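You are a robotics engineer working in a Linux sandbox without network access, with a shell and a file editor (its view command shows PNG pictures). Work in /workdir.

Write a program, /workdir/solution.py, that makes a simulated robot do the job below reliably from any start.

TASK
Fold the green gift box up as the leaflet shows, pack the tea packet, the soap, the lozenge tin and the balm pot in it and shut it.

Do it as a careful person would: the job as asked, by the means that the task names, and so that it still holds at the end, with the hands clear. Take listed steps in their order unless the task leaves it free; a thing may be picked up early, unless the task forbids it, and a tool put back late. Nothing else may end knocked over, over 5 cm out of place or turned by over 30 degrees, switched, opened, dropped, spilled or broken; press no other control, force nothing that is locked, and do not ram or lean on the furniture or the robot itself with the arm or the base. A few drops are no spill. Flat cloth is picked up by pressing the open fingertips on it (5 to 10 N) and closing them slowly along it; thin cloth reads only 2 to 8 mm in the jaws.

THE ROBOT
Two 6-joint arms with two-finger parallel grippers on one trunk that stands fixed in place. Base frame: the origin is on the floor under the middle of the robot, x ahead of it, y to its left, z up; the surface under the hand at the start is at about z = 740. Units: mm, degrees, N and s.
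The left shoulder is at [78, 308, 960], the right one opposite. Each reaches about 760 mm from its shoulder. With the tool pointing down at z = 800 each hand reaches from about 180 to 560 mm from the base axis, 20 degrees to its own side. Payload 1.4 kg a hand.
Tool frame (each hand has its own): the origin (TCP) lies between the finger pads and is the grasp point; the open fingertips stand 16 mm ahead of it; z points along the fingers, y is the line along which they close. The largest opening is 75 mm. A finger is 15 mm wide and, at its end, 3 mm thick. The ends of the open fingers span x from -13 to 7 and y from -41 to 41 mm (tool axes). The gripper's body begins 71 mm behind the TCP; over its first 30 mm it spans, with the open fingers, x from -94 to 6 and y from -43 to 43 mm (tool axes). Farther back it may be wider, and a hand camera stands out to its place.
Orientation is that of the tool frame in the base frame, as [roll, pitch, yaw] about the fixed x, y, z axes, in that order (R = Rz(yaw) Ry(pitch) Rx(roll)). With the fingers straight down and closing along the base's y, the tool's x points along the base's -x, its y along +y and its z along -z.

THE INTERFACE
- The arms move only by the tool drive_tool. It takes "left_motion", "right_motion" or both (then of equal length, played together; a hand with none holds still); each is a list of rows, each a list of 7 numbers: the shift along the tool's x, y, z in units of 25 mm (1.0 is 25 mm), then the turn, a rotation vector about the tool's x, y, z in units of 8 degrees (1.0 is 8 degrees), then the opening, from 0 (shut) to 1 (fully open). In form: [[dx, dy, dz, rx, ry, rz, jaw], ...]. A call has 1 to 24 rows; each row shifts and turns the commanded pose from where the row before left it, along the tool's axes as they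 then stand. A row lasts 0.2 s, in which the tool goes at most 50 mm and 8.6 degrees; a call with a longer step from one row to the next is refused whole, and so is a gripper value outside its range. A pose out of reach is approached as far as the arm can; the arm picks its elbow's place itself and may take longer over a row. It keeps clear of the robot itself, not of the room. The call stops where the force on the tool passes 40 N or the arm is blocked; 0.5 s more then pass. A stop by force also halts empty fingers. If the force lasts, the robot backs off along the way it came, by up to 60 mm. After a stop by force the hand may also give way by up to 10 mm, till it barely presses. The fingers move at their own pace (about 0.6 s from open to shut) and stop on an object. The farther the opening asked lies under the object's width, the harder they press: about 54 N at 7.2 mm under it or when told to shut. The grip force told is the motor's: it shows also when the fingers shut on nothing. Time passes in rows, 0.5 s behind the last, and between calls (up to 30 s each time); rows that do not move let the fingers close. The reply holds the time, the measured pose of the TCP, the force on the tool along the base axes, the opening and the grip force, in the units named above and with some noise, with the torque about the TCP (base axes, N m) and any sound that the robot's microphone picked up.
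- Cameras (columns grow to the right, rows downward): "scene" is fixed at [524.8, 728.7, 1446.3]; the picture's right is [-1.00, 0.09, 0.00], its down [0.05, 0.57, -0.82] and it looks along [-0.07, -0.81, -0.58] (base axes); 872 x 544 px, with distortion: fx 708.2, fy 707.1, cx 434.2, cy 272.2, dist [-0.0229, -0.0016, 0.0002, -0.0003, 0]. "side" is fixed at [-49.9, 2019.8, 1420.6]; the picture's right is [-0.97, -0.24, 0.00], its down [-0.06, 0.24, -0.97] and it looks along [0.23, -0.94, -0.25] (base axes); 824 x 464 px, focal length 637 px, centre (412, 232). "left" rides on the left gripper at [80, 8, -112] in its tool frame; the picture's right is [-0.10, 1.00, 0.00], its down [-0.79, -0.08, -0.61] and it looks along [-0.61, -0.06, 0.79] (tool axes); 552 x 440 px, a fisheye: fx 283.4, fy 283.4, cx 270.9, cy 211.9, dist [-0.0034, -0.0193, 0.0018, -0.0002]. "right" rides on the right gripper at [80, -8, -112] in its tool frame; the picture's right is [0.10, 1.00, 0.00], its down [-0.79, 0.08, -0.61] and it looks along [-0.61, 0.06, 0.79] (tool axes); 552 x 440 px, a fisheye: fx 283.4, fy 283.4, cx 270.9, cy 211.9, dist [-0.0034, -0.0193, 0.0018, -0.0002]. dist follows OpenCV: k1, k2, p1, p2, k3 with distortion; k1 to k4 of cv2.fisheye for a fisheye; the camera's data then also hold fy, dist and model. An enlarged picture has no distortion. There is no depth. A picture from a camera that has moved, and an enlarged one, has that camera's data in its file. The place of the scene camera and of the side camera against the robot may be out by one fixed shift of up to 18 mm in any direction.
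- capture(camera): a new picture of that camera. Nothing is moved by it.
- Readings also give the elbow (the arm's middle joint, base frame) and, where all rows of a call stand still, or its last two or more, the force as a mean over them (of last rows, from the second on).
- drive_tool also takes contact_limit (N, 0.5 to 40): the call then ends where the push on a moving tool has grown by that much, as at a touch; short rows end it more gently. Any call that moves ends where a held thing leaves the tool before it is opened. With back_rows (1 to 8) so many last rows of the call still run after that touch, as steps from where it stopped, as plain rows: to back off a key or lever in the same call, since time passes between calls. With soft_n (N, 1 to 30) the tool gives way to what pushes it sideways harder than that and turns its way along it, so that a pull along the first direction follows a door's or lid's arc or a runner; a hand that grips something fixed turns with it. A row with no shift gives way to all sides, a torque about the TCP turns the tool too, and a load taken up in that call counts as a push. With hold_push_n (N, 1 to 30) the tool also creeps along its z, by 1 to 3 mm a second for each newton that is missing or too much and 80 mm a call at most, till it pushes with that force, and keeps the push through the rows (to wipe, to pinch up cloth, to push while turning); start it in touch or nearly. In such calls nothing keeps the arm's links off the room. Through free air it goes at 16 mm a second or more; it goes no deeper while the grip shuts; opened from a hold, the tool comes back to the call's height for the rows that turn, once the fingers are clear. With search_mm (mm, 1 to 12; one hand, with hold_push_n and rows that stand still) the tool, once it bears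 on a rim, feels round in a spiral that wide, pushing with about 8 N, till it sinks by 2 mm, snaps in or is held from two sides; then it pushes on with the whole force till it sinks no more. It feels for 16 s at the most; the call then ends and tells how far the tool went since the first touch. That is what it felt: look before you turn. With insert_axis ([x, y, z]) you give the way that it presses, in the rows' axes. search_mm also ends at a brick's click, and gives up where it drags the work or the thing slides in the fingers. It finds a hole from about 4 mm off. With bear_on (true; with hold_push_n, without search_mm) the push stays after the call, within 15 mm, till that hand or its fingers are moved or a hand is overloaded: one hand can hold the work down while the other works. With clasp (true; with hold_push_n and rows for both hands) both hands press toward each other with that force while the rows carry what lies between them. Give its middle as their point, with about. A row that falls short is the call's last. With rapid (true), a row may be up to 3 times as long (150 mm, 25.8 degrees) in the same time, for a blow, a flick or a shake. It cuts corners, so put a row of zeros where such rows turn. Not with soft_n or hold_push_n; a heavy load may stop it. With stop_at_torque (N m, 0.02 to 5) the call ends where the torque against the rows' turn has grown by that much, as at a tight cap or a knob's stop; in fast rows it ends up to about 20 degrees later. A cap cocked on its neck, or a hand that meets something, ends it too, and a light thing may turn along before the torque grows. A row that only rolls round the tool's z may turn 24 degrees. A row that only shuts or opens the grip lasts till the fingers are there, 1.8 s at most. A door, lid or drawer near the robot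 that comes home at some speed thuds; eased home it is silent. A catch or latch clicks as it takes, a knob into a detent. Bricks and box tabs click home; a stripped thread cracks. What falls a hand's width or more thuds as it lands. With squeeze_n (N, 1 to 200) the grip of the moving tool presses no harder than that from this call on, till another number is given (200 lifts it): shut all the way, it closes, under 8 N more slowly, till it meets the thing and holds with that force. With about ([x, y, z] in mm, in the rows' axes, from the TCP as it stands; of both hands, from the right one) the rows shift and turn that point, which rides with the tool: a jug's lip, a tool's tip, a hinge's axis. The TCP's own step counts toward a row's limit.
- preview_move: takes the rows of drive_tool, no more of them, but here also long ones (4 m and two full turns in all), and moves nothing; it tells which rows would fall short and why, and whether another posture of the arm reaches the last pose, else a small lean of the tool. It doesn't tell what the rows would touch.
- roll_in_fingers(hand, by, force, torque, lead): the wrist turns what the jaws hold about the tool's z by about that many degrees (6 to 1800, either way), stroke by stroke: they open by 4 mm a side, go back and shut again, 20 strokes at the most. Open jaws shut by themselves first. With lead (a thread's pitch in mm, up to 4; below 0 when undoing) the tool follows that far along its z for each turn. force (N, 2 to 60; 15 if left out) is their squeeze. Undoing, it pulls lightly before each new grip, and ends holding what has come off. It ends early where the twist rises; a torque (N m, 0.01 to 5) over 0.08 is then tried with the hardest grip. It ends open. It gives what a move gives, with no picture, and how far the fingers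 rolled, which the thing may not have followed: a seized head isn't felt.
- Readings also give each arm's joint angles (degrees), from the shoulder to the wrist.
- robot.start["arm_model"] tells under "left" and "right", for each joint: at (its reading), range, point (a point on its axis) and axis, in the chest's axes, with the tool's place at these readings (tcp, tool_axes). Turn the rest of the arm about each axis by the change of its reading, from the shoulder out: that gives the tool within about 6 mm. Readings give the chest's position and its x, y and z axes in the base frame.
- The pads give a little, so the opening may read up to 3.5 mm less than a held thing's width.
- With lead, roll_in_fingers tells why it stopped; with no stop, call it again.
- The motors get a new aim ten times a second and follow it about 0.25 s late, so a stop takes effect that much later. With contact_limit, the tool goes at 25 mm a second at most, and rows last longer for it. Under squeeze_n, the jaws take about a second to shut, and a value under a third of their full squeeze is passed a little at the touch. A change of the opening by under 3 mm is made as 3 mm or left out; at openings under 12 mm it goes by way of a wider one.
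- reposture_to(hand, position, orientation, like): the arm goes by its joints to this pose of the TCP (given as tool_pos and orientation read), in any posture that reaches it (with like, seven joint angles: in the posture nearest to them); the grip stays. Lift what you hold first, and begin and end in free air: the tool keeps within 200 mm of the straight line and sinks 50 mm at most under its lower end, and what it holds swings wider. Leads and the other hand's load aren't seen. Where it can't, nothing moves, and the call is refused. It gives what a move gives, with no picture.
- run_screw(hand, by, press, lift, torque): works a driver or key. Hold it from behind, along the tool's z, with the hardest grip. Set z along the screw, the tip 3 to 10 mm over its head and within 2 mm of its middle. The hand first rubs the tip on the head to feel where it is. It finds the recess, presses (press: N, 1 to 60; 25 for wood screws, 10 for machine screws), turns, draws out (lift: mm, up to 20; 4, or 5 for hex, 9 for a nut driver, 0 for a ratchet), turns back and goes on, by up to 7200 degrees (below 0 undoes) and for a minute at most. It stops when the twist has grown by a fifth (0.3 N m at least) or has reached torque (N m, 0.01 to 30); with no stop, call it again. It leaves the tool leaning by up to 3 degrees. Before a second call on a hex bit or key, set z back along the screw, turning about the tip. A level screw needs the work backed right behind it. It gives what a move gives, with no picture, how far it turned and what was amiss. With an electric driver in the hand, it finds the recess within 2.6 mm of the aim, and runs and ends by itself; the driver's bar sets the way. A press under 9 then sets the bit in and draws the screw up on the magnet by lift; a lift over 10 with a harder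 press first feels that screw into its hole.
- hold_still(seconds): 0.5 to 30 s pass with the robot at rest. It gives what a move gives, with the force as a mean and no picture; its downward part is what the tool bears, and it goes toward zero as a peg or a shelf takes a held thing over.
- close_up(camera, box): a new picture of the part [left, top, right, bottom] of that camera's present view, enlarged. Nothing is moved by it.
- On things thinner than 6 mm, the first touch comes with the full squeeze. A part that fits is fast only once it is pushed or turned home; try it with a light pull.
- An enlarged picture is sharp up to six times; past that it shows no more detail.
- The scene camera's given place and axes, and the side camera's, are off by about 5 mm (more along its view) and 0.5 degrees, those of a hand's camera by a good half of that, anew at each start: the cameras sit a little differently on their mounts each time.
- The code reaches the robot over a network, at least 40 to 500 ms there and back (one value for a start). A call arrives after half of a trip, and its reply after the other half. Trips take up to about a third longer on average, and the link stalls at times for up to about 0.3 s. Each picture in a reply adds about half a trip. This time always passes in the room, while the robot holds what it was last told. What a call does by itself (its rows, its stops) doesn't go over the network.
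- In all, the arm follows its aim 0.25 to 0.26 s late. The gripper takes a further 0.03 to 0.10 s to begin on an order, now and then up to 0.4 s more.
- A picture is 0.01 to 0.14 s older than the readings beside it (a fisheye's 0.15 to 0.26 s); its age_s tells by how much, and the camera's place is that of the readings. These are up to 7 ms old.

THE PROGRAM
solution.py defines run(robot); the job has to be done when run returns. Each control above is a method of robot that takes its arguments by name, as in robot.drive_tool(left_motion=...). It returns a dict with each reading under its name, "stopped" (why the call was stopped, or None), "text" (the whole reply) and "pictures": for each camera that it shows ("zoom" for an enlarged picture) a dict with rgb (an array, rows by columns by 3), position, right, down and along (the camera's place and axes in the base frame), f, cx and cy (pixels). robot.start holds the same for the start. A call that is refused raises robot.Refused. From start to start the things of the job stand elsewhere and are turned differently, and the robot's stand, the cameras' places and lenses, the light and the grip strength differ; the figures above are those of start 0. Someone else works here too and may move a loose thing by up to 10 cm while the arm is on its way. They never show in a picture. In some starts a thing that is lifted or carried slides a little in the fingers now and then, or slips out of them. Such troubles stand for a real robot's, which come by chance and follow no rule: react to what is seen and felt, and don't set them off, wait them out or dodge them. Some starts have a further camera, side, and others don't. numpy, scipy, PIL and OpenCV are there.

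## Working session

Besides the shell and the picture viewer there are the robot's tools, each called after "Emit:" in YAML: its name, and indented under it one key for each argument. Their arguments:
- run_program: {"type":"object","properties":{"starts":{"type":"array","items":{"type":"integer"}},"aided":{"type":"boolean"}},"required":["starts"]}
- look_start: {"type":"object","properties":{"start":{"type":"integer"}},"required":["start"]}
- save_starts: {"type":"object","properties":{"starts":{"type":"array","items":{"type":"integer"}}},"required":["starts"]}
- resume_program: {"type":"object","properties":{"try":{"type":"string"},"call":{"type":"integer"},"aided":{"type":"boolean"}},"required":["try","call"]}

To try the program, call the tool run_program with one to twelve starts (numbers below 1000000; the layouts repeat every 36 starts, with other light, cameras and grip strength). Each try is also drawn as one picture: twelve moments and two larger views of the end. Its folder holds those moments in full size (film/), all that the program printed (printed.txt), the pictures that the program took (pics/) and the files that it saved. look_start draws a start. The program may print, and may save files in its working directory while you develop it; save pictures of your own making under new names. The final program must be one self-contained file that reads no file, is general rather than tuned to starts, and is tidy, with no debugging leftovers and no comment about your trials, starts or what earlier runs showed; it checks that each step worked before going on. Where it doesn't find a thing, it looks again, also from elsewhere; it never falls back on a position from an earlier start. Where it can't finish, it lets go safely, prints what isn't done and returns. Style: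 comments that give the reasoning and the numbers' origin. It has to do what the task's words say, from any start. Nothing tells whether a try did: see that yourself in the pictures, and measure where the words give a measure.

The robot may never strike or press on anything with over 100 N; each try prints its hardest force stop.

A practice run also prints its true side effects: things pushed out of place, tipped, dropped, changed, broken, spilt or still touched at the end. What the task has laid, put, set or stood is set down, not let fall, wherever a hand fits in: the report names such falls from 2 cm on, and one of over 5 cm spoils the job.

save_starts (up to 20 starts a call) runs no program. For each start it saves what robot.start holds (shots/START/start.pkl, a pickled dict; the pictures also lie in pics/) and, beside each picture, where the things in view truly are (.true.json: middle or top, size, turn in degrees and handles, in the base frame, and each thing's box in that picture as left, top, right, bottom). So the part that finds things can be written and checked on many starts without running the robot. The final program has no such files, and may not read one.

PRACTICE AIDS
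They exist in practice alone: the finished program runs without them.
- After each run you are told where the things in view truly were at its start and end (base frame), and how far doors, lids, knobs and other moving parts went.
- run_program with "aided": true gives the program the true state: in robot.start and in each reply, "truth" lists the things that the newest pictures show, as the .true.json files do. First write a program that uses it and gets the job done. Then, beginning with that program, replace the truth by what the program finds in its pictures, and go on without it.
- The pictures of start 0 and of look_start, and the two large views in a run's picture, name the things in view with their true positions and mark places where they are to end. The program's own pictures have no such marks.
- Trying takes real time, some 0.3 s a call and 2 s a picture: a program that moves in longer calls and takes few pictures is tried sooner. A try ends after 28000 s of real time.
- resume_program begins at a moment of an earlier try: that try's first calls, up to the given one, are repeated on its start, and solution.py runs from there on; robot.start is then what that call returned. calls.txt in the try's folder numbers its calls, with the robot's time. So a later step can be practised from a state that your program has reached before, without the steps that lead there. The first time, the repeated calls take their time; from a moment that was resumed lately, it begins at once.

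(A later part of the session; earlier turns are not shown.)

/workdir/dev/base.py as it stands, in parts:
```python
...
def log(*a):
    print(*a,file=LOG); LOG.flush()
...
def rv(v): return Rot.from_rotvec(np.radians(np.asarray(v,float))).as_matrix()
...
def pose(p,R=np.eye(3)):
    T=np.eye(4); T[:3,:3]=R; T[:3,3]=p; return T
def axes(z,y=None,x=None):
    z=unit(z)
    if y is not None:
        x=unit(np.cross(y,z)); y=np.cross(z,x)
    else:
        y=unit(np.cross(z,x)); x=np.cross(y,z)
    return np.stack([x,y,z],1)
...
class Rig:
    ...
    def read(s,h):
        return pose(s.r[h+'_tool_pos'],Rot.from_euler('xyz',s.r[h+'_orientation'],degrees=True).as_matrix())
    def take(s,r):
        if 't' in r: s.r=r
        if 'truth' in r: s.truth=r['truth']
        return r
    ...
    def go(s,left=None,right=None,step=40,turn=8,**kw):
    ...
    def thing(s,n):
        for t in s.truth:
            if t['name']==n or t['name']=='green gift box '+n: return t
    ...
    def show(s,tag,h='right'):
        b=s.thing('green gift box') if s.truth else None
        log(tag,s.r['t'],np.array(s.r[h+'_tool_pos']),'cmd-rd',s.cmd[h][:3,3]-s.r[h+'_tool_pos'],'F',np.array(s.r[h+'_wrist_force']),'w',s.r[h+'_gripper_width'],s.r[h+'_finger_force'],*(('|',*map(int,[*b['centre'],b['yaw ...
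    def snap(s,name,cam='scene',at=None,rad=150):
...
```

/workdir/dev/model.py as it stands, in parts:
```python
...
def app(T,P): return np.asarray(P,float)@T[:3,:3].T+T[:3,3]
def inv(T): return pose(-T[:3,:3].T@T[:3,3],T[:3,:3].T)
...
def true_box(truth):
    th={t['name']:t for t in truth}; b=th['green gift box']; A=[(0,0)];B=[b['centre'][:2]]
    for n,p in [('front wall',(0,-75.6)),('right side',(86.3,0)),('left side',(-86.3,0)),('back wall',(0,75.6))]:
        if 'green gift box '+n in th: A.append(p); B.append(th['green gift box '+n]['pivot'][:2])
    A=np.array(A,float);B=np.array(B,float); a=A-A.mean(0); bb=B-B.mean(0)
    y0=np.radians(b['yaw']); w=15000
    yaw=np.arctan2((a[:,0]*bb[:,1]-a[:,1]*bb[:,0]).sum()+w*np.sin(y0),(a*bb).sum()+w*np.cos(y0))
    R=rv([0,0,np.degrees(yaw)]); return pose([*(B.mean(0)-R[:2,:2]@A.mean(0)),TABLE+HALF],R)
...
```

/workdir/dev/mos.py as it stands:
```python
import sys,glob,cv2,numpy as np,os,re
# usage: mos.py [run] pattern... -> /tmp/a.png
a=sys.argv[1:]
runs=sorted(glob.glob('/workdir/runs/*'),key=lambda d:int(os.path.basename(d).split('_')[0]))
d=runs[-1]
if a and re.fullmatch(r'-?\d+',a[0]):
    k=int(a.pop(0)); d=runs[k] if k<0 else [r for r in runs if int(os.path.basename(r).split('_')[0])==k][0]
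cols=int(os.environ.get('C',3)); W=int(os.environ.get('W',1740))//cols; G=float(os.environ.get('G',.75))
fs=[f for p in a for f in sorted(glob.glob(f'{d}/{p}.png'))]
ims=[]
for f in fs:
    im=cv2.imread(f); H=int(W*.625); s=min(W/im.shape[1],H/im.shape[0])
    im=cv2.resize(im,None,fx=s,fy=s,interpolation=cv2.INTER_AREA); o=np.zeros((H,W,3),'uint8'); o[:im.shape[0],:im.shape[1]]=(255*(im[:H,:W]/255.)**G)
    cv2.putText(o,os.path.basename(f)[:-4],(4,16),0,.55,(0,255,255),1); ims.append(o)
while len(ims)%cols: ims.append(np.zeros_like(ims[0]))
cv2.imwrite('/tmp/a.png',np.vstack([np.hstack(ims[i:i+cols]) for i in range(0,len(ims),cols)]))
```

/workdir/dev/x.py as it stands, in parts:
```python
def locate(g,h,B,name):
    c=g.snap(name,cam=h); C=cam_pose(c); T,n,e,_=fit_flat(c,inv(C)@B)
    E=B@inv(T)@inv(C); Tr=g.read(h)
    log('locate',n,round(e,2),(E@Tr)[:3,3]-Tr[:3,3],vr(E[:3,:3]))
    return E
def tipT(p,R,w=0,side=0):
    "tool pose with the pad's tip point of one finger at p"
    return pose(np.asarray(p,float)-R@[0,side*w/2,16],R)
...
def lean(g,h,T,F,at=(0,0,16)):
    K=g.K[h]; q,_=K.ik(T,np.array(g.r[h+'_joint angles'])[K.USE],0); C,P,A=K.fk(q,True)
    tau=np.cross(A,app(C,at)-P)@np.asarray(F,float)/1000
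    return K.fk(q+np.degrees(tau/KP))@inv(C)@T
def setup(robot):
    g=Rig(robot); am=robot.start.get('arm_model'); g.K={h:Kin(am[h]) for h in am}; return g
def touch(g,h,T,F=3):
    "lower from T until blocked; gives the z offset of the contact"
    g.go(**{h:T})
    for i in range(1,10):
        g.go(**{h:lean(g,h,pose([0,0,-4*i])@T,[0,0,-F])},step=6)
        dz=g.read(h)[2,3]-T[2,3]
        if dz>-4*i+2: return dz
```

```bash
cd /workdir/dev; ./lg 1 300
```

```text
== runs/012_start6
locate 123 0.09 [ 3.7  1.5 -5.8] [-0.5 -0.5  3.2]
locate 103 0.08 [ 3.6  0.9 -5.6] [-0.7 -0.3  3.2]
down A[69.8 -5.6] B[144.6  -7.2] 10.2 [ 387.  -196.7  756. ] cmd-rd [  0.1   0.  -10.6] F [-2.6 -1.   7.6] w 74.8 0.0 | 497 -212 741 171 0 
press A[70.4 -6.3] B[145.2  -8.1] 11.2 [ 386.4 -196.4  755.2] cmd-rd [-18.4   0.4 -27.2] F [-0.7  1.5 17.2] w 74.8 0.2 | 497 -212 741 171 0 
sq A[73.8 -6.4] B[136.7  -8.3] 17.1 [ 388.7 -197.4  755. ] cmd-rd [-20.7   1.4 -27. ] F [-1.   0.3 14.9] w 63.0 7.1 | 494 -211 741 171 0 
phi18 A[78.3 -4.3] B[114.8   6.5] 20.1 [ 402.4 -199.1  762.7] cmd-rd [ -6.9   5.3 -33.5] F [-3.4 -1.8 15. ] w 38.0 0.0 | 491 -210 741 171 0 rs:2
phi32 A[82.3 -2.4] B[87.8  0.7] 21.9 [ 417.  -201.1  759.3] cmd-rd [  7.4   6.4 -40.4] F [ 4.8  0.7 12.1] w 6.4 0.1 | 488 -208 741 172 0 rs:2
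wait 26.1 [ 418.7 -200.1  757. ] cmd-rd [  5.7   5.4 -38.1] F [ 0.8  0.1 10.9] w 0.0 6.0 | 487 -208 741 172 0 rs:2
up 28.8 [ 391.1 -199.4  848.1] cmd-rd [-1.7  2.   1.3] F [4.1 1.  0.6] w 74.8 0.0 | 485 -207 741 172 0 rs:2
wait 39.6 [ 390.7 -199.   848. ] cmd-rd [-1.3  1.6  1.4] F [ 1.8  0.4 -0.4] w 74.8 0.2 | 485 -207 741 172 0 rs:2
```

```bash
cd /workdir/dev
cat > e3.py <<'E'
def run(robot):
    g=setup(robot); B=true_box(g.truth); h='right'
    R0=axes([0,0,-1],y=[1,0,0])
    def tips(): 
        T=inv(M)@g.read(h); w=g.r['right_gripper_width']; return f'A{app(T,[0,-w/2,16])[::2]} B{app(T,[0,w/2,16])[::2]}'
    def P(phi,w,dz,y=0): return tipT([xa,y,HALF+dz],rv([0,-phi,0])@R0,w,-1)
    def L(phi,w,dz,F=16): return lean(g,h,M@P(phi,w,dz),[0,0,-F],[0,-w/2,16])
    xa=86.3-21
    g.go(right=B@P(0,75,30)); E=locate(g,h,B,'l0'); M=inv(E)@B
    g.go(right=M@P(-2,75,10)); E=locate(g,h,B,'l1'); M=inv(E)@B
    at=app(B,[100,0,25])
    g.snap('s0',at=at,rad=90)
    dz=5+touch(g,h,M@P(-2,75,5)); g.show('down '+tips())
    for k,seq in enumerate([[(6,13),],[(5,12),(18,),(25,)],[(5,12),(18,),(25,),(32,)]]):
        B=true_box(g.truth); M=inv(E)@B; xa=86.3-21
        g.go(right=[(M@P(-2,75,dz+10),1)]*2)
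        g.go(right=[M@P(-2,75,dz-2),lean(g,h,M@P(-2,75,dz),[0,0,-16])],step=12); g.show('press '+tips())
        g.go(right=[(None,0)],squeeze_n=8); g.show('sq '+tips())
        w=g.r['right_gripper_width']; xa=app(inv(M)@g.read(h),[0,-w/2,16])[0]
        for i,phis in enumerate(seq):
            w=g.r['right_gripper_width']
            g.go(right=[(L(phi,w-2,dz),0) for phi in phis]); g.show(f'phi{phis[-1]} '+tips())
        g.snap(f's1{k}',at=at,rad=100)
        if k<2:
            w=g.r['right_gripper_width']
            g.go(right=[M@P(phis[-1],w,dz),(M@P(phis[-1],w,dz+8),1),M@P(5,75,dz+12)]); g.show('rel')
    for phi in(20,10,0):
        w=g.r['right_gripper_width']
        g.go(right=[(L(phi,w,dz,8),0)]*2); g.show(f'back{phi} '+tips())
    g.snap('s2',at=at,rad=100)
    g.go(right=[(None,0)]*2); g.show('shut '+tips())
    xa=app(inv(M)@g.read(h),[0,0,16])[0]
    for phi in(0,15,30):
        g.go(right=[(None,0),L(phi,0,dz,3)],squeeze_n=20); g.show(f'fold{phi} '+tips())
        g.snap(f's3{phi:02d}',at=at,rad=100)
        g.go(right=[M@P(0,0,dz+6),(None,.7)]); g.show('rel')
    g.go(right=M@P(0,0,80)); g.show('up')
    g.take(robot.hold_still(seconds=30)); g.show('wait')
    g.snap('s9',at=at,rad=100)
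E
./mk base.py model.py x.py e3.py
```

```text
(no output)
```

Emit:
run_program:
  starts: [6]
  aided: true

```text
start 6: the program ran to its end; ended at 108 s after 49 calls; force stops 0; side effects: none; picture: runs/013_start6/film.png
truly, at the start (base frame, mm): green gift box middle [497.0, -212.0, 741.0], turned 171.0 degrees; tea packet middle [379.0, 76.0, 758.0], turned -97.0 degrees; green gift box inside top [497.0, -214.0, 742.0], turned 171.0 degrees; soap middle [395.0, 170.0, 758.0], turned -97.0 degrees; lozenge tin middle [478.0, 156.0, 757.0], turned -97.0 degrees; balm pot middle [462.0, 62.0, 757.0], turned -99.0 degrees; green gift box right side middle [388.0, -195.0, 741.0], turned to 0.0 degrees (shut 90.0, open 0.0); green gift box right back ear middle [372.0, -293.0, 741.0], turned to 0.0 degrees (shut 90.0, open 0.0); goods board middle [429.0, 116.0, 744.0], turned -99.0 degrees; green gift box right front ear middle [404.0, -94.0, 741.0], turned to -0.0 degrees (shut 90.0, open 0.0); green gift box back wall middle [481.0, -311.0, 741.0], turned to -0.0 degrees (shut 90.0, open 0.0); green gift box right lid wing middle [365.0, -392.0, 741.0], turned to 0.0 degrees (shut 90.0, open 0.0); green gift box front wall middle [513.0, -113.0, 741.0], turned to -0.0 degrees (shut 90.0, open 0.0); green gift box wall top middle [517.0, -87.0, 741.0], turned to -0.0 degrees (shut 90.0, open 0.0); green gift box inner wall middle [521.0, -60.0, 741.0], turned to -0.0 degrees (shut 90.0, open 0.0); green gift box lid middle [466.0, -405.0, 741.0], turned to 0.0 degrees (shut 90.0, open 0.0)
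truly, at the end (base frame, mm): green gift box middle [481.0, -206.0, 741.0], turned 172.0 degrees; tea packet middle [379.0, 76.0, 758.0], turned -97.0 degrees; green gift box inside top [481.0, -207.0, 743.0], turned 172.0 degrees; soap middle [395.0, 170.0, 758.0], turned -97.0 degrees; lozenge tin middle [478.0, 156.0, 757.0], turned -97.0 degrees; balm pot middle [462.0, 62.0, 757.0], turned -99.0 degrees; green gift box right side middle [372.0, -190.0, 746.0], turned to 10.4 degrees (shut 90.0, open 0.0); green gift box right back ear middle [359.0, -289.0, 746.0], turned to 0.0 degrees (shut 90.0, open 0.0); green gift box right front ear middle [387.0, -90.0, 746.0], turned to 0.0 degrees (shut 90.0, open 0.0); green gift box back wall middle [467.0, -305.0, 741.0], turned to 0.0 degrees (shut 90.0, open 0.0); green gift box front wall middle [495.0, -107.0, 741.0], turned to 0.0 degrees (shut 90.0, open 0.0); green gift box wall top middle [499.0, -80.0, 741.0], turned to -0.0 degrees (shut 90.0, open 0.0); green gift box inner wall middle [503.0, -54.0, 741.0], turned to -0.0 degrees (shut 90.0, open 0.0); green gift box left side middle [591.0, -221.0, 741.0], turned to 0.0 degrees (shut 90.0, open 0.0); green gift box right lid wing middle [354.0, -389.0, 741.0], turned to 0.0 degrees (shut 90.0, open 0.0); green gift box lid middle [454.0, -399.0, 741.0], turned to -0.0 degrees (shut 90.0, open 0.0)
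truly, parts that move: green gift box right side turns from 90 (shut) to 0 (open) degrees: 0 at the start, 0 to 24.5 on the way, 10.4 at the end; green gift box right back ear turns from 90 (shut) to 0 (open) degrees: 0 at the start, 0 to 0 on the way, 0 at the end; green gift box right front ear turns from 90 (shut) to 0 (open) degrees: -0 at the start, -0 to -0 on the way, 0 at the end; green gift box back wall turns from 90 (shut) to 0 (open) degrees: -0 at the start, -0 to -0 on the way, 0 at the end; green gift box right lid wing turns from 90 (shut) to 0 (open) degrees: 0 at the start, 0 to 0 on the way, 0 at the end; green gift box front wall turns from 90 (shut) to 0 (open) degrees: -0 at the start, -0 to -0 on the way, 0 at the end; green gift box wall top turns from 90 (shut) to 0 (open) degrees: -0 at the start, -0 to -0 on the way, -0 at the end; green gift box inner wall turns from 90 (shut) to 0 (open) degrees: -0 at the start, -0 to -0 on the way, -0 at the end
```

```bash
cd /workdir/dev; ./lg 1 300 | sed -E 's/ [0-9.]+ \[[^]]*\] cmd-rd \[[^]]*\]//'
```

```text
== runs/013_start6
locate 122 0.1 [ 4.   1.5 -5.7] [-0.5 -0.5  3.1]
locate 103 0.09 [ 3.9  1.5 -5.8] [-0.6 -0.5  3.2]
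down A[68.2 -5.6] B[143.   -7.4] F [-2.1  0.8  5.7] w 74.8 0.1 | 497 -212 741 171 0 
press A[65.5 -6.4] B[140.3  -8.5] F [ 0.   0.8 16.1] w 74.8 0.1 | 497 -212 741 171 0 
sq A[69.9 -6.6] B[136.6  -8.5] F [-1.7  0.2 15.3] w 66.7 10.5 | 494 -212 741 171 0 
phi13 A[72.6 -4.9] B[125.8   6.6] F [-0.9 -0.7 15.3] w 54.5 0.0 | 494 -212 741 171 0 rs:4
rel F [ 6.8  1.8 -3.6] w 74.8 0.1 | 492 -211 741 171 0 rs:4
press A[65.9 -6.6] B[140.4  -8.7] F [ 1.4 -1.  17. ] w 74.5 0.0 | 492 -211 741 171 0 rs:4
sq A[69.8 -6.7] B[136.   -8.7] F [-0.3  0.2 14.3] w 66.2 7.9 | 490 -210 741 171 0 rs:4
phi12 A[70.9 -5.2] B[132.2   7.7] F [-1.8  0.6 15.9] w 62.6 6.5 | 491 -210 741 171 0 rs:19
phi18 A[76.8 -4. ] B[106.3   4.8] F [ 4.6  1.2 12.4] w 30.8 0.0 | 491 -209 741 171 0 rs:7
phi25 A[77.7 -3.8] B[89.4  1.7] F [-6.5 -1.8 16.3] w 12.9 0.1 | 490 -209 741 171 0 rs:7
rel F [ 6.1  2.1 -3.1] w 74.8 0.0 | 488 -208 741 171 0 rs:7
press A[66.9 -6.9] B[141.7  -8.9] F [-0.3 -0.1 14.5] w 74.8 0.1 | 488 -208 741 171 0 rs:7
sq A[70.7 -6.5] B[136.7  -8.5] F [ 0.6  0.2 14.1] w 66.0 6.1 | 485 -208 741 172 0 rs:7
phi12 A[72.2 -5.3] B[133.   7.] F [-2.7  0.8 16.4] w 62.1 5.6 | 486 -208 741 171 0 rs:24
phi18 A[75.6 -4.3] B[120.2   9.6] F [ 5.2  1.4 13.8] w 46.7 0.0 | 488 -208 741 171 0 rs:11
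phi25 A[76.7 -3.7] B[103.4   8.3] F [ 1.6  2.1 15.2] w 29.2 0.0 | 487 -207 741 171 0 rs:11
phi32 A[78.7 -2.9] B[82.8 -0.4] F [ 3.8 -0.2 15.4] w 4.8 0.0 | 485 -206 741 172 0 rs:11
back20 A[78.5 -3.4] B[78.5 -3.4] F [2.7 1.5 9.5] w 0.0 22.0 | 485 -206 741 172 0 rs:11
back10 A[78.5 -4.1] B[78.5 -4.1] F [1.  1.6 9.2] w 0.0 21.6 | 485 -206 741 172 0 rs:11
back0 A[78.4 -5.1] B[78.4 -5.1] F [ 1.2  1.6 10.3] w 0.0 21.8 | 485 -206 741 172 0 rs:11
shut A[78.4 -5.1] B[78.4 -5.1] F [ 1.   1.8 11.3] w 0.0 22.4 | 485 -206 741 172 0 rs:11
fold0 A[79.  -4.4] B[79.  -4.4] F [4.6 1.2 4.1] w 0.0 21.9 | 485 -206 741 172 0 rs:11
rel F [ 3.3  1.  -1.1] w 52.2 0.0 | 481 -205 741 172 0 rs:10
fold15 A[78. -3.] B[78. -3.] F [-4.8 -1.6  3.8] w 0.0 0.1 | 481 -205 741 172 0 rs:10
rel F [1.7 0.  0.3] w 52.9 0.0 | 481 -206 741 172 0 rs:10
fold30 A[76.7 -1. ] B[76.7 -1. ] F [-8.2 -1.8  4.9] w 0.0 11.3 | 481 -206 741 172 0 rs:10
rel F [ 2.1  0.5 -0.9] w 52.4 0.1 | 481 -206 741 172 0 rs:10
up F [ 4.5  1.8 -0.7] w 52.4 0.0 | 481 -206 741 172 0 rs:10
wait F [-1.4 -0.7 -1. ] w 52.4 0.0 | 481 -206 741 172 0 rs:10
```

```bash
cd /workdir/dev; python3 - <<'E'
s=open('e3.py').read()
s=s.replace("[[(6,13),],[(5,12),(18,),(25,)],[(5,12),(18,),(25,),(32,)]]","[[(6,14,22),],[(6,14,22,30)],[(-2,),(-2,),(-1,),(0,),(0,),(0,)]]")
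s=s.replace("for phi in(20,10,0):","for phi in(0,):")
open('e3.py','w').write(s)
E
./mk base.py model.py x.py e3.py; cat > lg <<'E'
#!/bin/bash
cd /workdir; for d in $(ls -d runs/* | sort -V | tail -${1:-1}); do echo "== $d"; if [ -z "$FULL" ]; then sed -E 's/ [0-9.]+ \[[^]]*\] cmd-rd \[[^]]*\]//' $d/log.txt; else cat $d/log.txt; fi | cut -c1-${2:-260}; tail -5 $d/printed.txt; done
E
```

```text
(no output)
```

Emit:
run_program:
  starts: [6]
  aided: true

```text
start 6: the program ran to its end; ended at 111 s after 47 calls; force stops 0; side effects: none; picture: runs/014_start6/film.png
truly, at the start (base frame, mm): green gift box middle [497.0, -212.0, 741.0], turned 171.0 degrees; tea packet middle [379.0, 76.0, 758.0], turned -97.0 degrees; green gift box inside top [497.0, -214.0, 742.0], turned 171.0 degrees; soap middle [395.0, 170.0, 758.0], turned -97.0 degrees; lozenge tin middle [478.0, 156.0, 757.0], turned -97.0 degrees; balm pot middle [462.0, 62.0, 757.0], turned -99.0 degrees; green gift box right side middle [388.0, -195.0, 741.0], turned to 0.0 degrees (shut 90.0, open 0.0); green gift box right back ear middle [372.0, -293.0, 741.0], turned to 0.0 degrees (shut 90.0, open 0.0); goods board middle [429.0, 116.0, 744.0], turned -99.0 degrees; green gift box right front ear middle [404.0, -94.0, 741.0], turned to -0.0 degrees (shut 90.0, open 0.0); green gift box back wall middle [481.0, -311.0, 741.0], turned to -0.0 degrees (shut 90.0, open 0.0); green gift box right lid wing middle [365.0, -392.0, 741.0], turned to 0.0 degrees (shut 90.0, open 0.0); green gift box front wall middle [513.0, -113.0, 741.0], turned to -0.0 degrees (shut 90.0, open 0.0); green gift box wall top middle [517.0, -87.0, 741.0], turned to -0.0 degrees (shut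 90.0, open 0.0); green gift box inner wall middle [521.0, -60.0, 741.0], turned to -0.0 degrees (shut 90.0, open 0.0); green gift box lid middle [466.0, -405.0, 741.0], turned to 0.0 degrees (shut 90.0, open 0.0)
truly, at the end (base frame, mm): green gift box middle [510.0, -221.0, 741.0], turned 169.0 degrees; tea packet middle [379.0, 76.0, 758.0], turned -97.0 degrees; green gift box inside top [509.0, -222.0, 743.0], turned 169.0 degrees; soap middle [395.0, 170.0, 758.0], turned -97.0 degrees; lozenge tin middle [478.0, 156.0, 757.0], turned -97.0 degrees; balm pot middle [462.0, 62.0, 757.0], turned -99.0 degrees; green gift box right side middle [402.0, -200.0, 748.0], turned to 15.3 degrees (shut 90.0, open 0.0); green gift box right back ear middle [384.0, -298.0, 748.0], turned to 0.0 degrees (shut 90.0, open 0.0); green gift box right front ear middle [421.0, -100.0, 748.0], turned to -0.0 degrees (shut 90.0, open 0.0); green gift box back wall middle [491.0, -319.0, 741.0], turned to 0.0 degrees (shut 90.0, open 0.0); green gift box front wall middle [528.0, -123.0, 741.0], turned to 0.0 degrees (shut 90.0, open 0.0); green gift box wall top middle [533.0, -96.0, 741.0], turned to -0.0 degrees (shut 90.0, open 0.0); green gift box right lid wing middle [373.0, -397.0, 741.0], turned to 0.1 degrees (shut 90.0, open 0.0); green gift box inner wall middle [538.0, -70.0, 741.0], turned to -0.0 degrees (shut 90.0, open 0.0); goods board middle [429.0, 116.0, 744.0], turned -99.0 degrees; green gift box lid middle [473.0, -413.0, 741.0], turned to -0.0 degrees (shut 90.0, open 0.0)
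truly, parts that move: green gift box right side turns from 90 (shut) to 0 (open) degrees: 0 at the start, 0 to 46.3 on the way, 15.3 at the end; green gift box right back ear turns from 90 (shut) to 0 (open) degrees: 0 at the start, 0 to 0 on the way, 0 at the end; green gift box right front ear turns from 90 (shut) to 0 (open) degrees: -0 at the start, -0 to -0 on the way, -0 at the end; green gift box back wall turns from 90 (shut) to 0 (open) degrees: -0 at the start, -0 to -0 on the way, 0 at the end; green gift box right lid wing turns from 90 (shut) to 0 (open) degrees: 0 at the start, 0 to 0.1 on the way, 0.1 at the end; green gift box front wall turns from 90 (shut) to 0 (open) degrees: -0 at the start, -0 to -0 on the way, 0 at the end; green gift box wall top turns from 90 (shut) to 0 (open) degrees: -0 at the start, -0 to -0 on the way, -0 at the end; green gift box inner wall turns from 90 (shut) to 0 (open) degrees: -0 at the start, -0 to -0 on the way, -0 at the end
```

```bash
cd /workdir/dev; ./lg; W=1500 python3 mos.py s12 s330 s9
```

```text
== runs/014_start6
locate 122 0.1 [ 4.   1.5 -5.7] [-0.5 -0.5  3.1]
locate 103 0.09 [ 3.9  1.5 -5.8] [-0.6 -0.5  3.2]
down A[68.7 -5.6] B[143.4  -7.4] F [-1.8 -0.3  6.8] w 74.8 0.0 | 497 -212 741 171 0 
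press A[66.6 -6.6] B[141.4  -8.7] F [-1.8 -0.5 16.1] w 74.8 0.0 | 497 -212 741 171 0 
sq A[70.9 -6.6] B[136.9  -8.6] F [-1.1  1.6 15.7] w 66.0 8.4 | 493 -211 741 171 0 
phi22 A[73.1 -3.9] B[114.6  11.4] F [ 0.   1.3 13.6] w 44.2 0.0 | 492 -210 741 171 0 rs:4
rel F [ 3.4  1.  -2. ] w 75.0 0.1 | 489 -210 741 172 0 rs:4
press A[65.5 -6.7] B[140.5  -8.6] F [ 1.3 -0.5 15.9] w 75.0 0.0 | 489 -210 741 172 0 rs:4
sq A[71.1 -6.8] B[135.6  -8.7] F [-1.4  0.  14.9] w 64.6 9.8 | 487 -209 741 172 0 rs:4
phi30 A[79.7 -2.9] B[89.8  2.2] F [ 6.8  1.7 12.3] w 11.3 0.0 | 487 -208 741 172 0 rs:15
rel F [ 6.2  1.7 -2.6] w 75.0 0.0 | 497 -215 741 171 0 rs:15
press A[66.5 -6.4] B[141.3  -8.5] F [ 2.5  0.4 15.2] w 74.8 0.0 | 497 -215 741 171 0 rs:15
sq A[73.  -6.7] B[135.8  -8.4] F [-2.5 -0.3 16.7] w 62.8 9.9 | 493 -214 741 171 0 rs:15
phi-2 A[74.2 -6.6] B[137.   -8.3] F [ 2.2  1.3 14.1] w 62.8 9.6 | 493 -214 741 171 0 rs:15
phi-2 A[74.  -6.5] B[136.7  -8.2] F [ 1.   0.6 14.8] w 62.8 9.5 | 493 -214 741 171 0 rs:15
phi-1 A[73.9 -6.7] B[136.7  -7.7] F [-3.7 -0.6 14.8] w 62.8 9.1 | 493 -214 741 171 0 rs:16
phi0 A[73.6 -6.7] B[136.2  -6.4] F [-1.9  0.8 13.2] w 62.6 8.8 | 493 -214 741 171 0 rs:18
phi0 A[73.4 -6.5] B[136.   -6.4] F [-1.3 -0.4 14.8] w 62.6 9.5 | 493 -214 741 171 0 rs:18
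phi0 A[73.4 -6.5] B[136.   -6.4] F [-1.7  0.5 14.1] w 62.6 8.6 | 493 -214 741 171 0 rs:18
back0 A[83.5 -5.2] B[131.6  -4.8] F [1.9 1.2 5.9] w 48.1 2.5 | 497 -215 741 170 0 rs:20
shut A[85.3 -5.7] B[129.9  -5.1] F [0.4 0.5 8.5] w 44.6 9.7 | 498 -215 741 170 0 rs:20
  STOP stopped in row 2 (right hand): the held thing left the tool; the commanded pose is now the measured one
fold0 A[93.9  1.6] B[124.7   1.6] F [1.6 1.1 3.2] w 30.8 6.2 | 500 -216 741 170 0 rs:28
rel F [-1.2 -0.1  1.4] w 52.7 0.1 | 501 -216 741 170 0 rs:16
fold15 A[96.8 11.6] B[115.5  16.4] F [ 2.7  1.1 13.2] w 19.3 16.5 | 506 -218 741 169 0 rs:38
rel F [ 0.5 -0.8  1.5] w 52.2 0.0 | 506 -218 741 169 0 rs:17
fold30 A[94.2 15.6] B[111.4  25.1] F [-5.6 -1.1 13.6] w 19.6 18.2 | 506 -218 741 169 0 rs:46
rel F [1.6 0.6 1. ] w 52.4 0.1 | 510 -221 741 169 0 rs:10
up F [-1.3 -1.7 -1.9] w 52.4 0.0 | 510 -221 741 169 0 rs:15
wait F [-0.1 -0.2 -0.9] w 52.4 0.1 | 510 -221 741 169 0 rs:15
```

View /tmp/a.png

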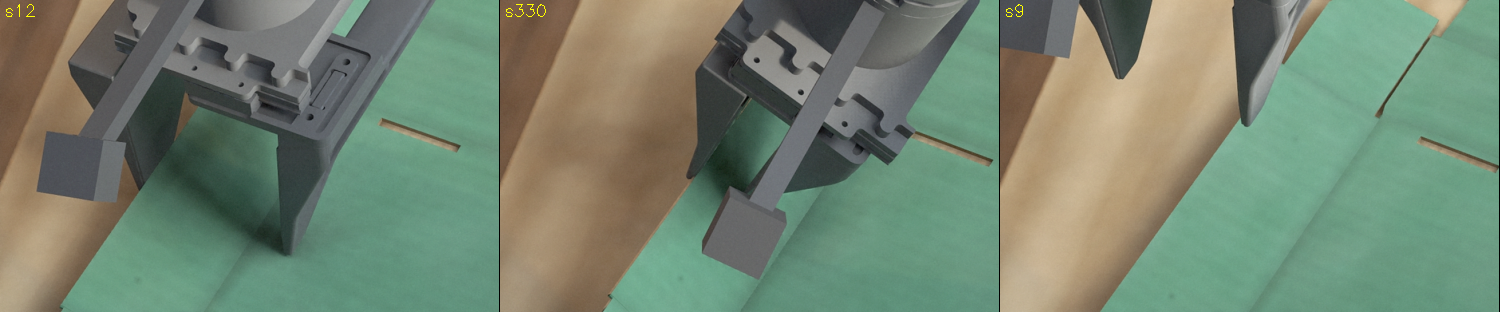

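```bash
cd /workdir/dev
cat > e5.py <<'E'
def run(robot):
    g=setup(robot); B=true_box(g.truth); h='right'
    R0=axes([0,0,-1],y=[1,0,0])
    def tips(): 
        T=inv(M)@g.read(h); w=g.r['right_gripper_width']; return f'A{app(T,[0,-w/2,16])[::2]} B{app(T,[0,w/2,16])[::2]} el{np.degrees(np.arctan2(-T[2,2],-T[0,2])):.0f}'
    def P(phi,w,dz,y=0): return tipT([xa,y,HALF+dz],rv([0,-phi,0])@R0,w,-1)
    def L(phi,w,dz,F=16): return lean(g,h,M@P(phi,w,dz),[0,0,-F],[0,-w/2,16])
    xa=86.3-21
    g.go(right=B@P(0,75,30)); E=locate(g,h,B,'l0'); M=inv(E)@B
    g.go(right=M@P(-2,75,10)); E=locate(g,h,B,'l1'); M=inv(E)@B
    at=app(B,[80,0,25])
    g.snap('s0',at=at,rad=90)
    dz=5+touch(g,h,M@P(-2,75,5)); g.show('down '+tips())
    for k,phis in enumerate([(6,14),(6,14,22),(6,14,22)]):
        B=true_box(g.truth); M=inv(E)@B; xa=86.3-21
        g.go(right=[(M@P(-2,75,dz+10),1)]*2)
        g.go(right=[M@P(-2,75,dz-2),lean(g,h,M@P(-2,75,dz),[0,0,-20])],step=12)
        g.go(right=[(None,0)],squeeze_n=14); g.show('sq '+tips())
        w=g.r['right_gripper_width']; xa=app(inv(M)@g.read(h),[0,-w/2,16])[0]
        g.go(right=[(L(phi,w-2,dz,20),0) for phi in phis]); g.show(f'phi{phis[-1]} '+tips())
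        w=g.r['right_gripper_width']
        g.go(right=[M@P(phis[-1],w,dz),(M@P(phis[-1],w,dz+8),1),M@P(5,75,dz+32)]); g.show('rel')
    def G(th,r):
        d=np.array([np.cos(np.radians(th)),0,np.sin(np.radians(th))])
        return tipT(np.array([86.3,0,dz+2])+d*r,rv([0,90-th,0])@R0)
    for peak in(60,90,115,90):
        B=true_box(g.truth); M=inv(E)@B; th=g.thing('right side')['now']; el=max(th,45)
        edge=np.array([86.3+48.3*np.cos(np.radians(th)),0,dz+2+48.3*np.sin(np.radians(th))]); R=rv([0,90-el,0])@R0
        depth=14 if th<25 else 25
        g.go(right=[(M@tipT(edge-R[:,2]*20+[0,0,30],R),.3),M@tipT(edge-R[:,2]*20,R,12,1),M@tipT(edge+R[:,2]*depth,R,12,1)],step=15); g.show('in '+tips())
        g.go(right=[(None,0)],squeeze_n=200); g.show('grip '+tips())
        g.go(right=[M@G(t,48.3-depth-2) for t in np.linspace(el,peak,8)]); g.show(f'peak{peak} '+tips()); g.snap(f's{peak}',at=at,rad=130)
        g.go(right=[M@G(t,48.3-depth) for t in np.linspace(peak,max(45,peak*.6),4)]); g.show('back '+tips())
        g.go(right=[(None,.4),None,g.cmd[h]@pose([0,0,-50])]); g.show('rel')
    g.take(robot.hold_still(seconds=30)); g.show('wait')
    g.snap('s9',at=at,rad=130)
E
./mk base.py model.py x.py e5.py
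```

```text
(no output)
```

Emit:
run_program:
  starts: [6]
  aided: true

```text
start 6: the program ran to its end; ended at 122 s after 51 calls; force stops 0; side effects: none; picture: runs/015_start6/film.png
truly, at the start (base frame, mm): green gift box middle [497.0, -212.0, 741.0], turned 171.0 degrees; tea packet middle [379.0, 76.0, 758.0], turned -97.0 degrees; green gift box inside top [497.0, -214.0, 742.0], turned 171.0 degrees; soap middle [395.0, 170.0, 758.0], turned -97.0 degrees; lozenge tin middle [478.0, 156.0, 757.0], turned -97.0 degrees; balm pot middle [462.0, 62.0, 757.0], turned -99.0 degrees; green gift box right side middle [388.0, -195.0, 741.0], turned to 0.0 degrees (shut 90.0, open 0.0); green gift box right back ear middle [372.0, -293.0, 741.0], turned to 0.0 degrees (shut 90.0, open 0.0); goods board middle [429.0, 116.0, 744.0], turned -99.0 degrees; green gift box right front ear middle [404.0, -94.0, 741.0], turned to -0.0 degrees (shut 90.0, open 0.0); green gift box back wall middle [481.0, -311.0, 741.0], turned to -0.0 degrees (shut 90.0, open 0.0); green gift box right lid wing middle [365.0, -392.0, 741.0], turned to 0.0 degrees (shut 90.0, open 0.0); green gift box front wall middle [513.0, -113.0, 741.0], turned to -0.0 degrees (shut 90.0, open 0.0); green gift box wall top middle [517.0, -87.0, 741.0], turned to -0.0 degrees (shut 90.0, open 0.0); green gift box inner wall middle [521.0, -60.0, 741.0], turned to -0.0 degrees (shut 90.0, open 0.0); green gift box lid middle [466.0, -405.0, 741.0], turned to 0.0 degrees (shut 90.0, open 0.0)
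truly, at the end (base frame, mm): green gift box middle [528.0, -219.0, 741.0], turned 170.0 degrees; tea packet middle [379.0, 76.0, 758.0], turned -97.0 degrees; green gift box inside top [528.0, -221.0, 743.0], turned 170.0 degrees; soap middle [395.0, 170.0, 758.0], turned -97.0 degrees; lozenge tin middle [478.0, 156.0, 757.0], turned -97.0 degrees; balm pot middle [462.0, 62.0, 757.0], turned -99.0 degrees; green gift box right side middle [429.0, -201.0, 761.0], turned to 54.0 degrees (shut 90.0, open 0.0); green gift box right back ear middle [412.0, -299.0, 761.0], turned to -0.4 degrees (shut 90.0, open 0.0); green gift box right front ear middle [447.0, -101.0, 761.0], turned to -0.0 degrees (shut 90.0, open 0.0); green gift box back wall middle [510.0, -318.0, 741.0], turned to -0.1 degrees (shut 90.0, open 0.0); green gift box front wall middle [546.0, -121.0, 741.0], turned to 0.5 degrees (shut 90.0, open 0.0); green gift box wall top middle [551.0, -94.0, 742.0], turned to 0.0 degrees (shut 90.0, open 0.0); green gift box right lid wing middle [393.0, -397.0, 741.0], turned to 0.2 degrees (shut 90.0, open 0.0); green gift box inner wall middle [555.0, -68.0, 742.0], turned to 0.0 degrees (shut 90.0, open 0.0); goods board middle [429.0, 116.0, 744.0], turned -99.0 degrees; green gift box lid middle [493.0, -412.0, 741.0], turned to 0.0 degrees (shut 90.0, open 0.0)
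truly, parts that move: green gift box right side turns from 90 (shut) to 0 (open) degrees: 0 at the start, 0 to 111.6 on the way, 54 at the end; green gift box right back ear turns from 90 (shut) to 0 (open) degrees: 0 at the start, -0.6 to 0 on the way, -0.4 at the end; green gift box right front ear turns from 90 (shut) to 0 (open) degrees: -0 at the start, -0 to -0 on the way, -0 at the end; green gift box back wall turns from 90 (shut) to 0 (open) degrees: -0 at the start, -1 to 2.1 on the way, -0.1 at the end; green gift box right lid wing turns from 90 (shut) to 0 (open) degrees: 0 at the start, 0 to 0.2 on the way, 0.2 at the end; green gift box front wall turns from 90 (shut) to 0 (open) degrees: -0 at the start, -0 to 0.6 on the way, 0.5 at the end; green gift box wall top turns from 90 (shut) to 0 (open) degrees: -0 at the start, -0 to -0 on the way, 0 at the end; green gift box inner wall turns from 90 (shut) to 0 (open) degrees: -0 at the start, -0 to -0 on the way, 0 at the end
```

```bash
cd /workdir/dev; ./lg
```

```text
== runs/015_start6
locate 122 0.1 [ 4.   1.5 -5.7] [-0.5 -0.5  3.1]
locate 103 0.09 [ 3.9  1.5 -5.8] [-0.6 -0.5  3.2]
down A[68.7 -5.6] B[143.4  -7.4] el89 F [-1.8 -0.2  6.8] w 74.8 0.0 | 497 -212 741 171 0 
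sq A[71.3 -7. ] B[137.1  -8.8] el88 F [-2.9  0.6 19.4] w 65.8 14.3 | 494 -212 741 171 0 
phi14 A[71.7 -5.1] B[133.5   9.3] el103 F [ 1.9  3.3 18.2] w 63.5 10.0 | 494 -212 741 171 0 rs:20
rel F [-2.6 -2.2 -0.7] w 74.5 0.1 | 499 -214 741 170 0 rs:4
sq A[69.2 -7. ] B[136.3  -8.9] el88 F [-1.5 -0.3 19. ] w 67.2 12.1 | 496 -214 741 171 0 rs:4
phi22 A[75.8 -4.6] B[125.   15.3] el112 F [-4.2 -0.6 19.7] w 53.1 0.0 | 500 -215 741 170 0 rs:12
rel F [ 4.5  1.4 -0.6] w 74.8 0.0 | 499 -214 741 170 0 rs:12
sq A[70.9 -7. ] B[137.1  -8.9] el88 F [-0.8 -0.1 18.9] w 66.2 10.7 | 495 -213 741 170 0 rs:12
phi22 A[78.8 -4.5] B[125.5  14.5] el112 F [-0.9  1.1 19. ] w 50.4 6.2 | 500 -214 741 170 0 rs:37
rel F [ 6.2  1.4 -1.2] w 75.0 0.1 | 509 -216 741 169 0 rs:18
in A[108.8  17. ] B[132.2  -6.4] el45 F [-3.7 -4.9  4.3] w 33.1 0.1 | 509 -216 741 169 0 rs:18
grip A[111.   16.5] B[112.1  15.3] el42 F [-1.  -0.4  3.2] w 1.6 54.1 | 513 -218 741 168 0 rs:39
peak60 A[99.3 27.3] B[100.7  26.4] el59 F [-2.9 -1.5  1.3] w 1.6 54.2 | 515 -219 741 169 0 rs:57
back A[109.1  22.5] B[110.3  21.4] el45 F [ 1.  -0.1  1.5] w 1.6 54.0 | 513 -218 742 169 1 rs:44
rel F [-0.5 -1.1 -0.5] w 30.6 0.1 | 515 -218 741 169 0 rs:27
in A[100.5  12.6] B[116.4  -3.3] el45 F [-2.3 -0.5  2.6] w 22.5 0.1 | 515 -218 741 169 0 ls:1 rs:27
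grip A[101.8  11.9] B[102.9  10.7] el43 F [-0.8 -0.1  1.4] w 1.6 54.3 | 518 -217 742 169 0 ls:1 rs:43
peak90 A[79.8 26. ] B[81.4 26. ] el88 F [-5.5 -0.9  1.5] w 1.6 54.4 | 520 -218 744 169 2 bw:2 ls:1 rs:88
back A[97.3 17.4] B[98.6 16.5] el54 F [0.4 0.5 3.2] w 1.6 54.3 | 518 -218 742 170 1 bw:1 ls:1 rs:54
rel F [ 2.5  1.3 -2.1] w 29.7 0.1 | 518 -218 741 170 0 rs:44
in A[93.4 26.1] B[109.3  10.2] el45 F [-4.8 -1.7  3. ] w 22.5 0.1 | 518 -218 741 170 0 ls:1 rs:44
grip A[101.1  18.6] B[102.3  17.5] el45 F [-2.   0.   1.3] w 1.6 53.8 | 522 -218 743 170 1 bw:-1 ls:1 rs:44
peak115 A[69.3 28.6] B[70.8 29.2] el112 F [-7.4 -1.9  3.2] w 1.6 53.8 | 522 -219 743 170 1 bw:1 fw:1 lbe:1 ls:1 rbe:-1 rs:112
back A[90.6 23.8] B[92.1 23.2] el68 F [-0.4 -0.1  4.5] w 1.6 54.0 | 522 -220 741 170 0 fw:1 ls:1 rs:68
rel F [ 2.8  0.6 -2.4] w 29.7 0.2 | 523 -221 741 170 0 fw:1 rs:57
in A[86.2 26.3] B[105.2  14.2] el57 F [-2.  -0.7  1.4] w 22.5 0.1 | 523 -221 741 170 0 fw:1 ls:1 rs:57
grip A[95.5 20.8] B[96.8 19.9] el57 F [-0.7  1.   0. ] w 1.6 54.7 | 526 -221 742 170 1 bw:-1 ls:1 rs:57
peak90 A[80.8 26. ] B[82.4 26. ] el88 F [-6.8 -1.6  4. ] w 1.6 54.2 | 527 -219 742 170 1 bw:1 ls:1 rs:88
back A[96.8 18. ] B[98.1 17.1] el54 F [ 3.2  0.1 -0.7] w 1.6 53.5 | 528 -219 741 170 0 ls:1 rs:54
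rel F [ 3.6  2.7 -2.6] w 29.7 0.1 | 528 -219 741 170 0 rs:54
wait F [0.5 1.2 0.4] w 29.7 0.0 | 528 -219 741 170 0 rs:54
```

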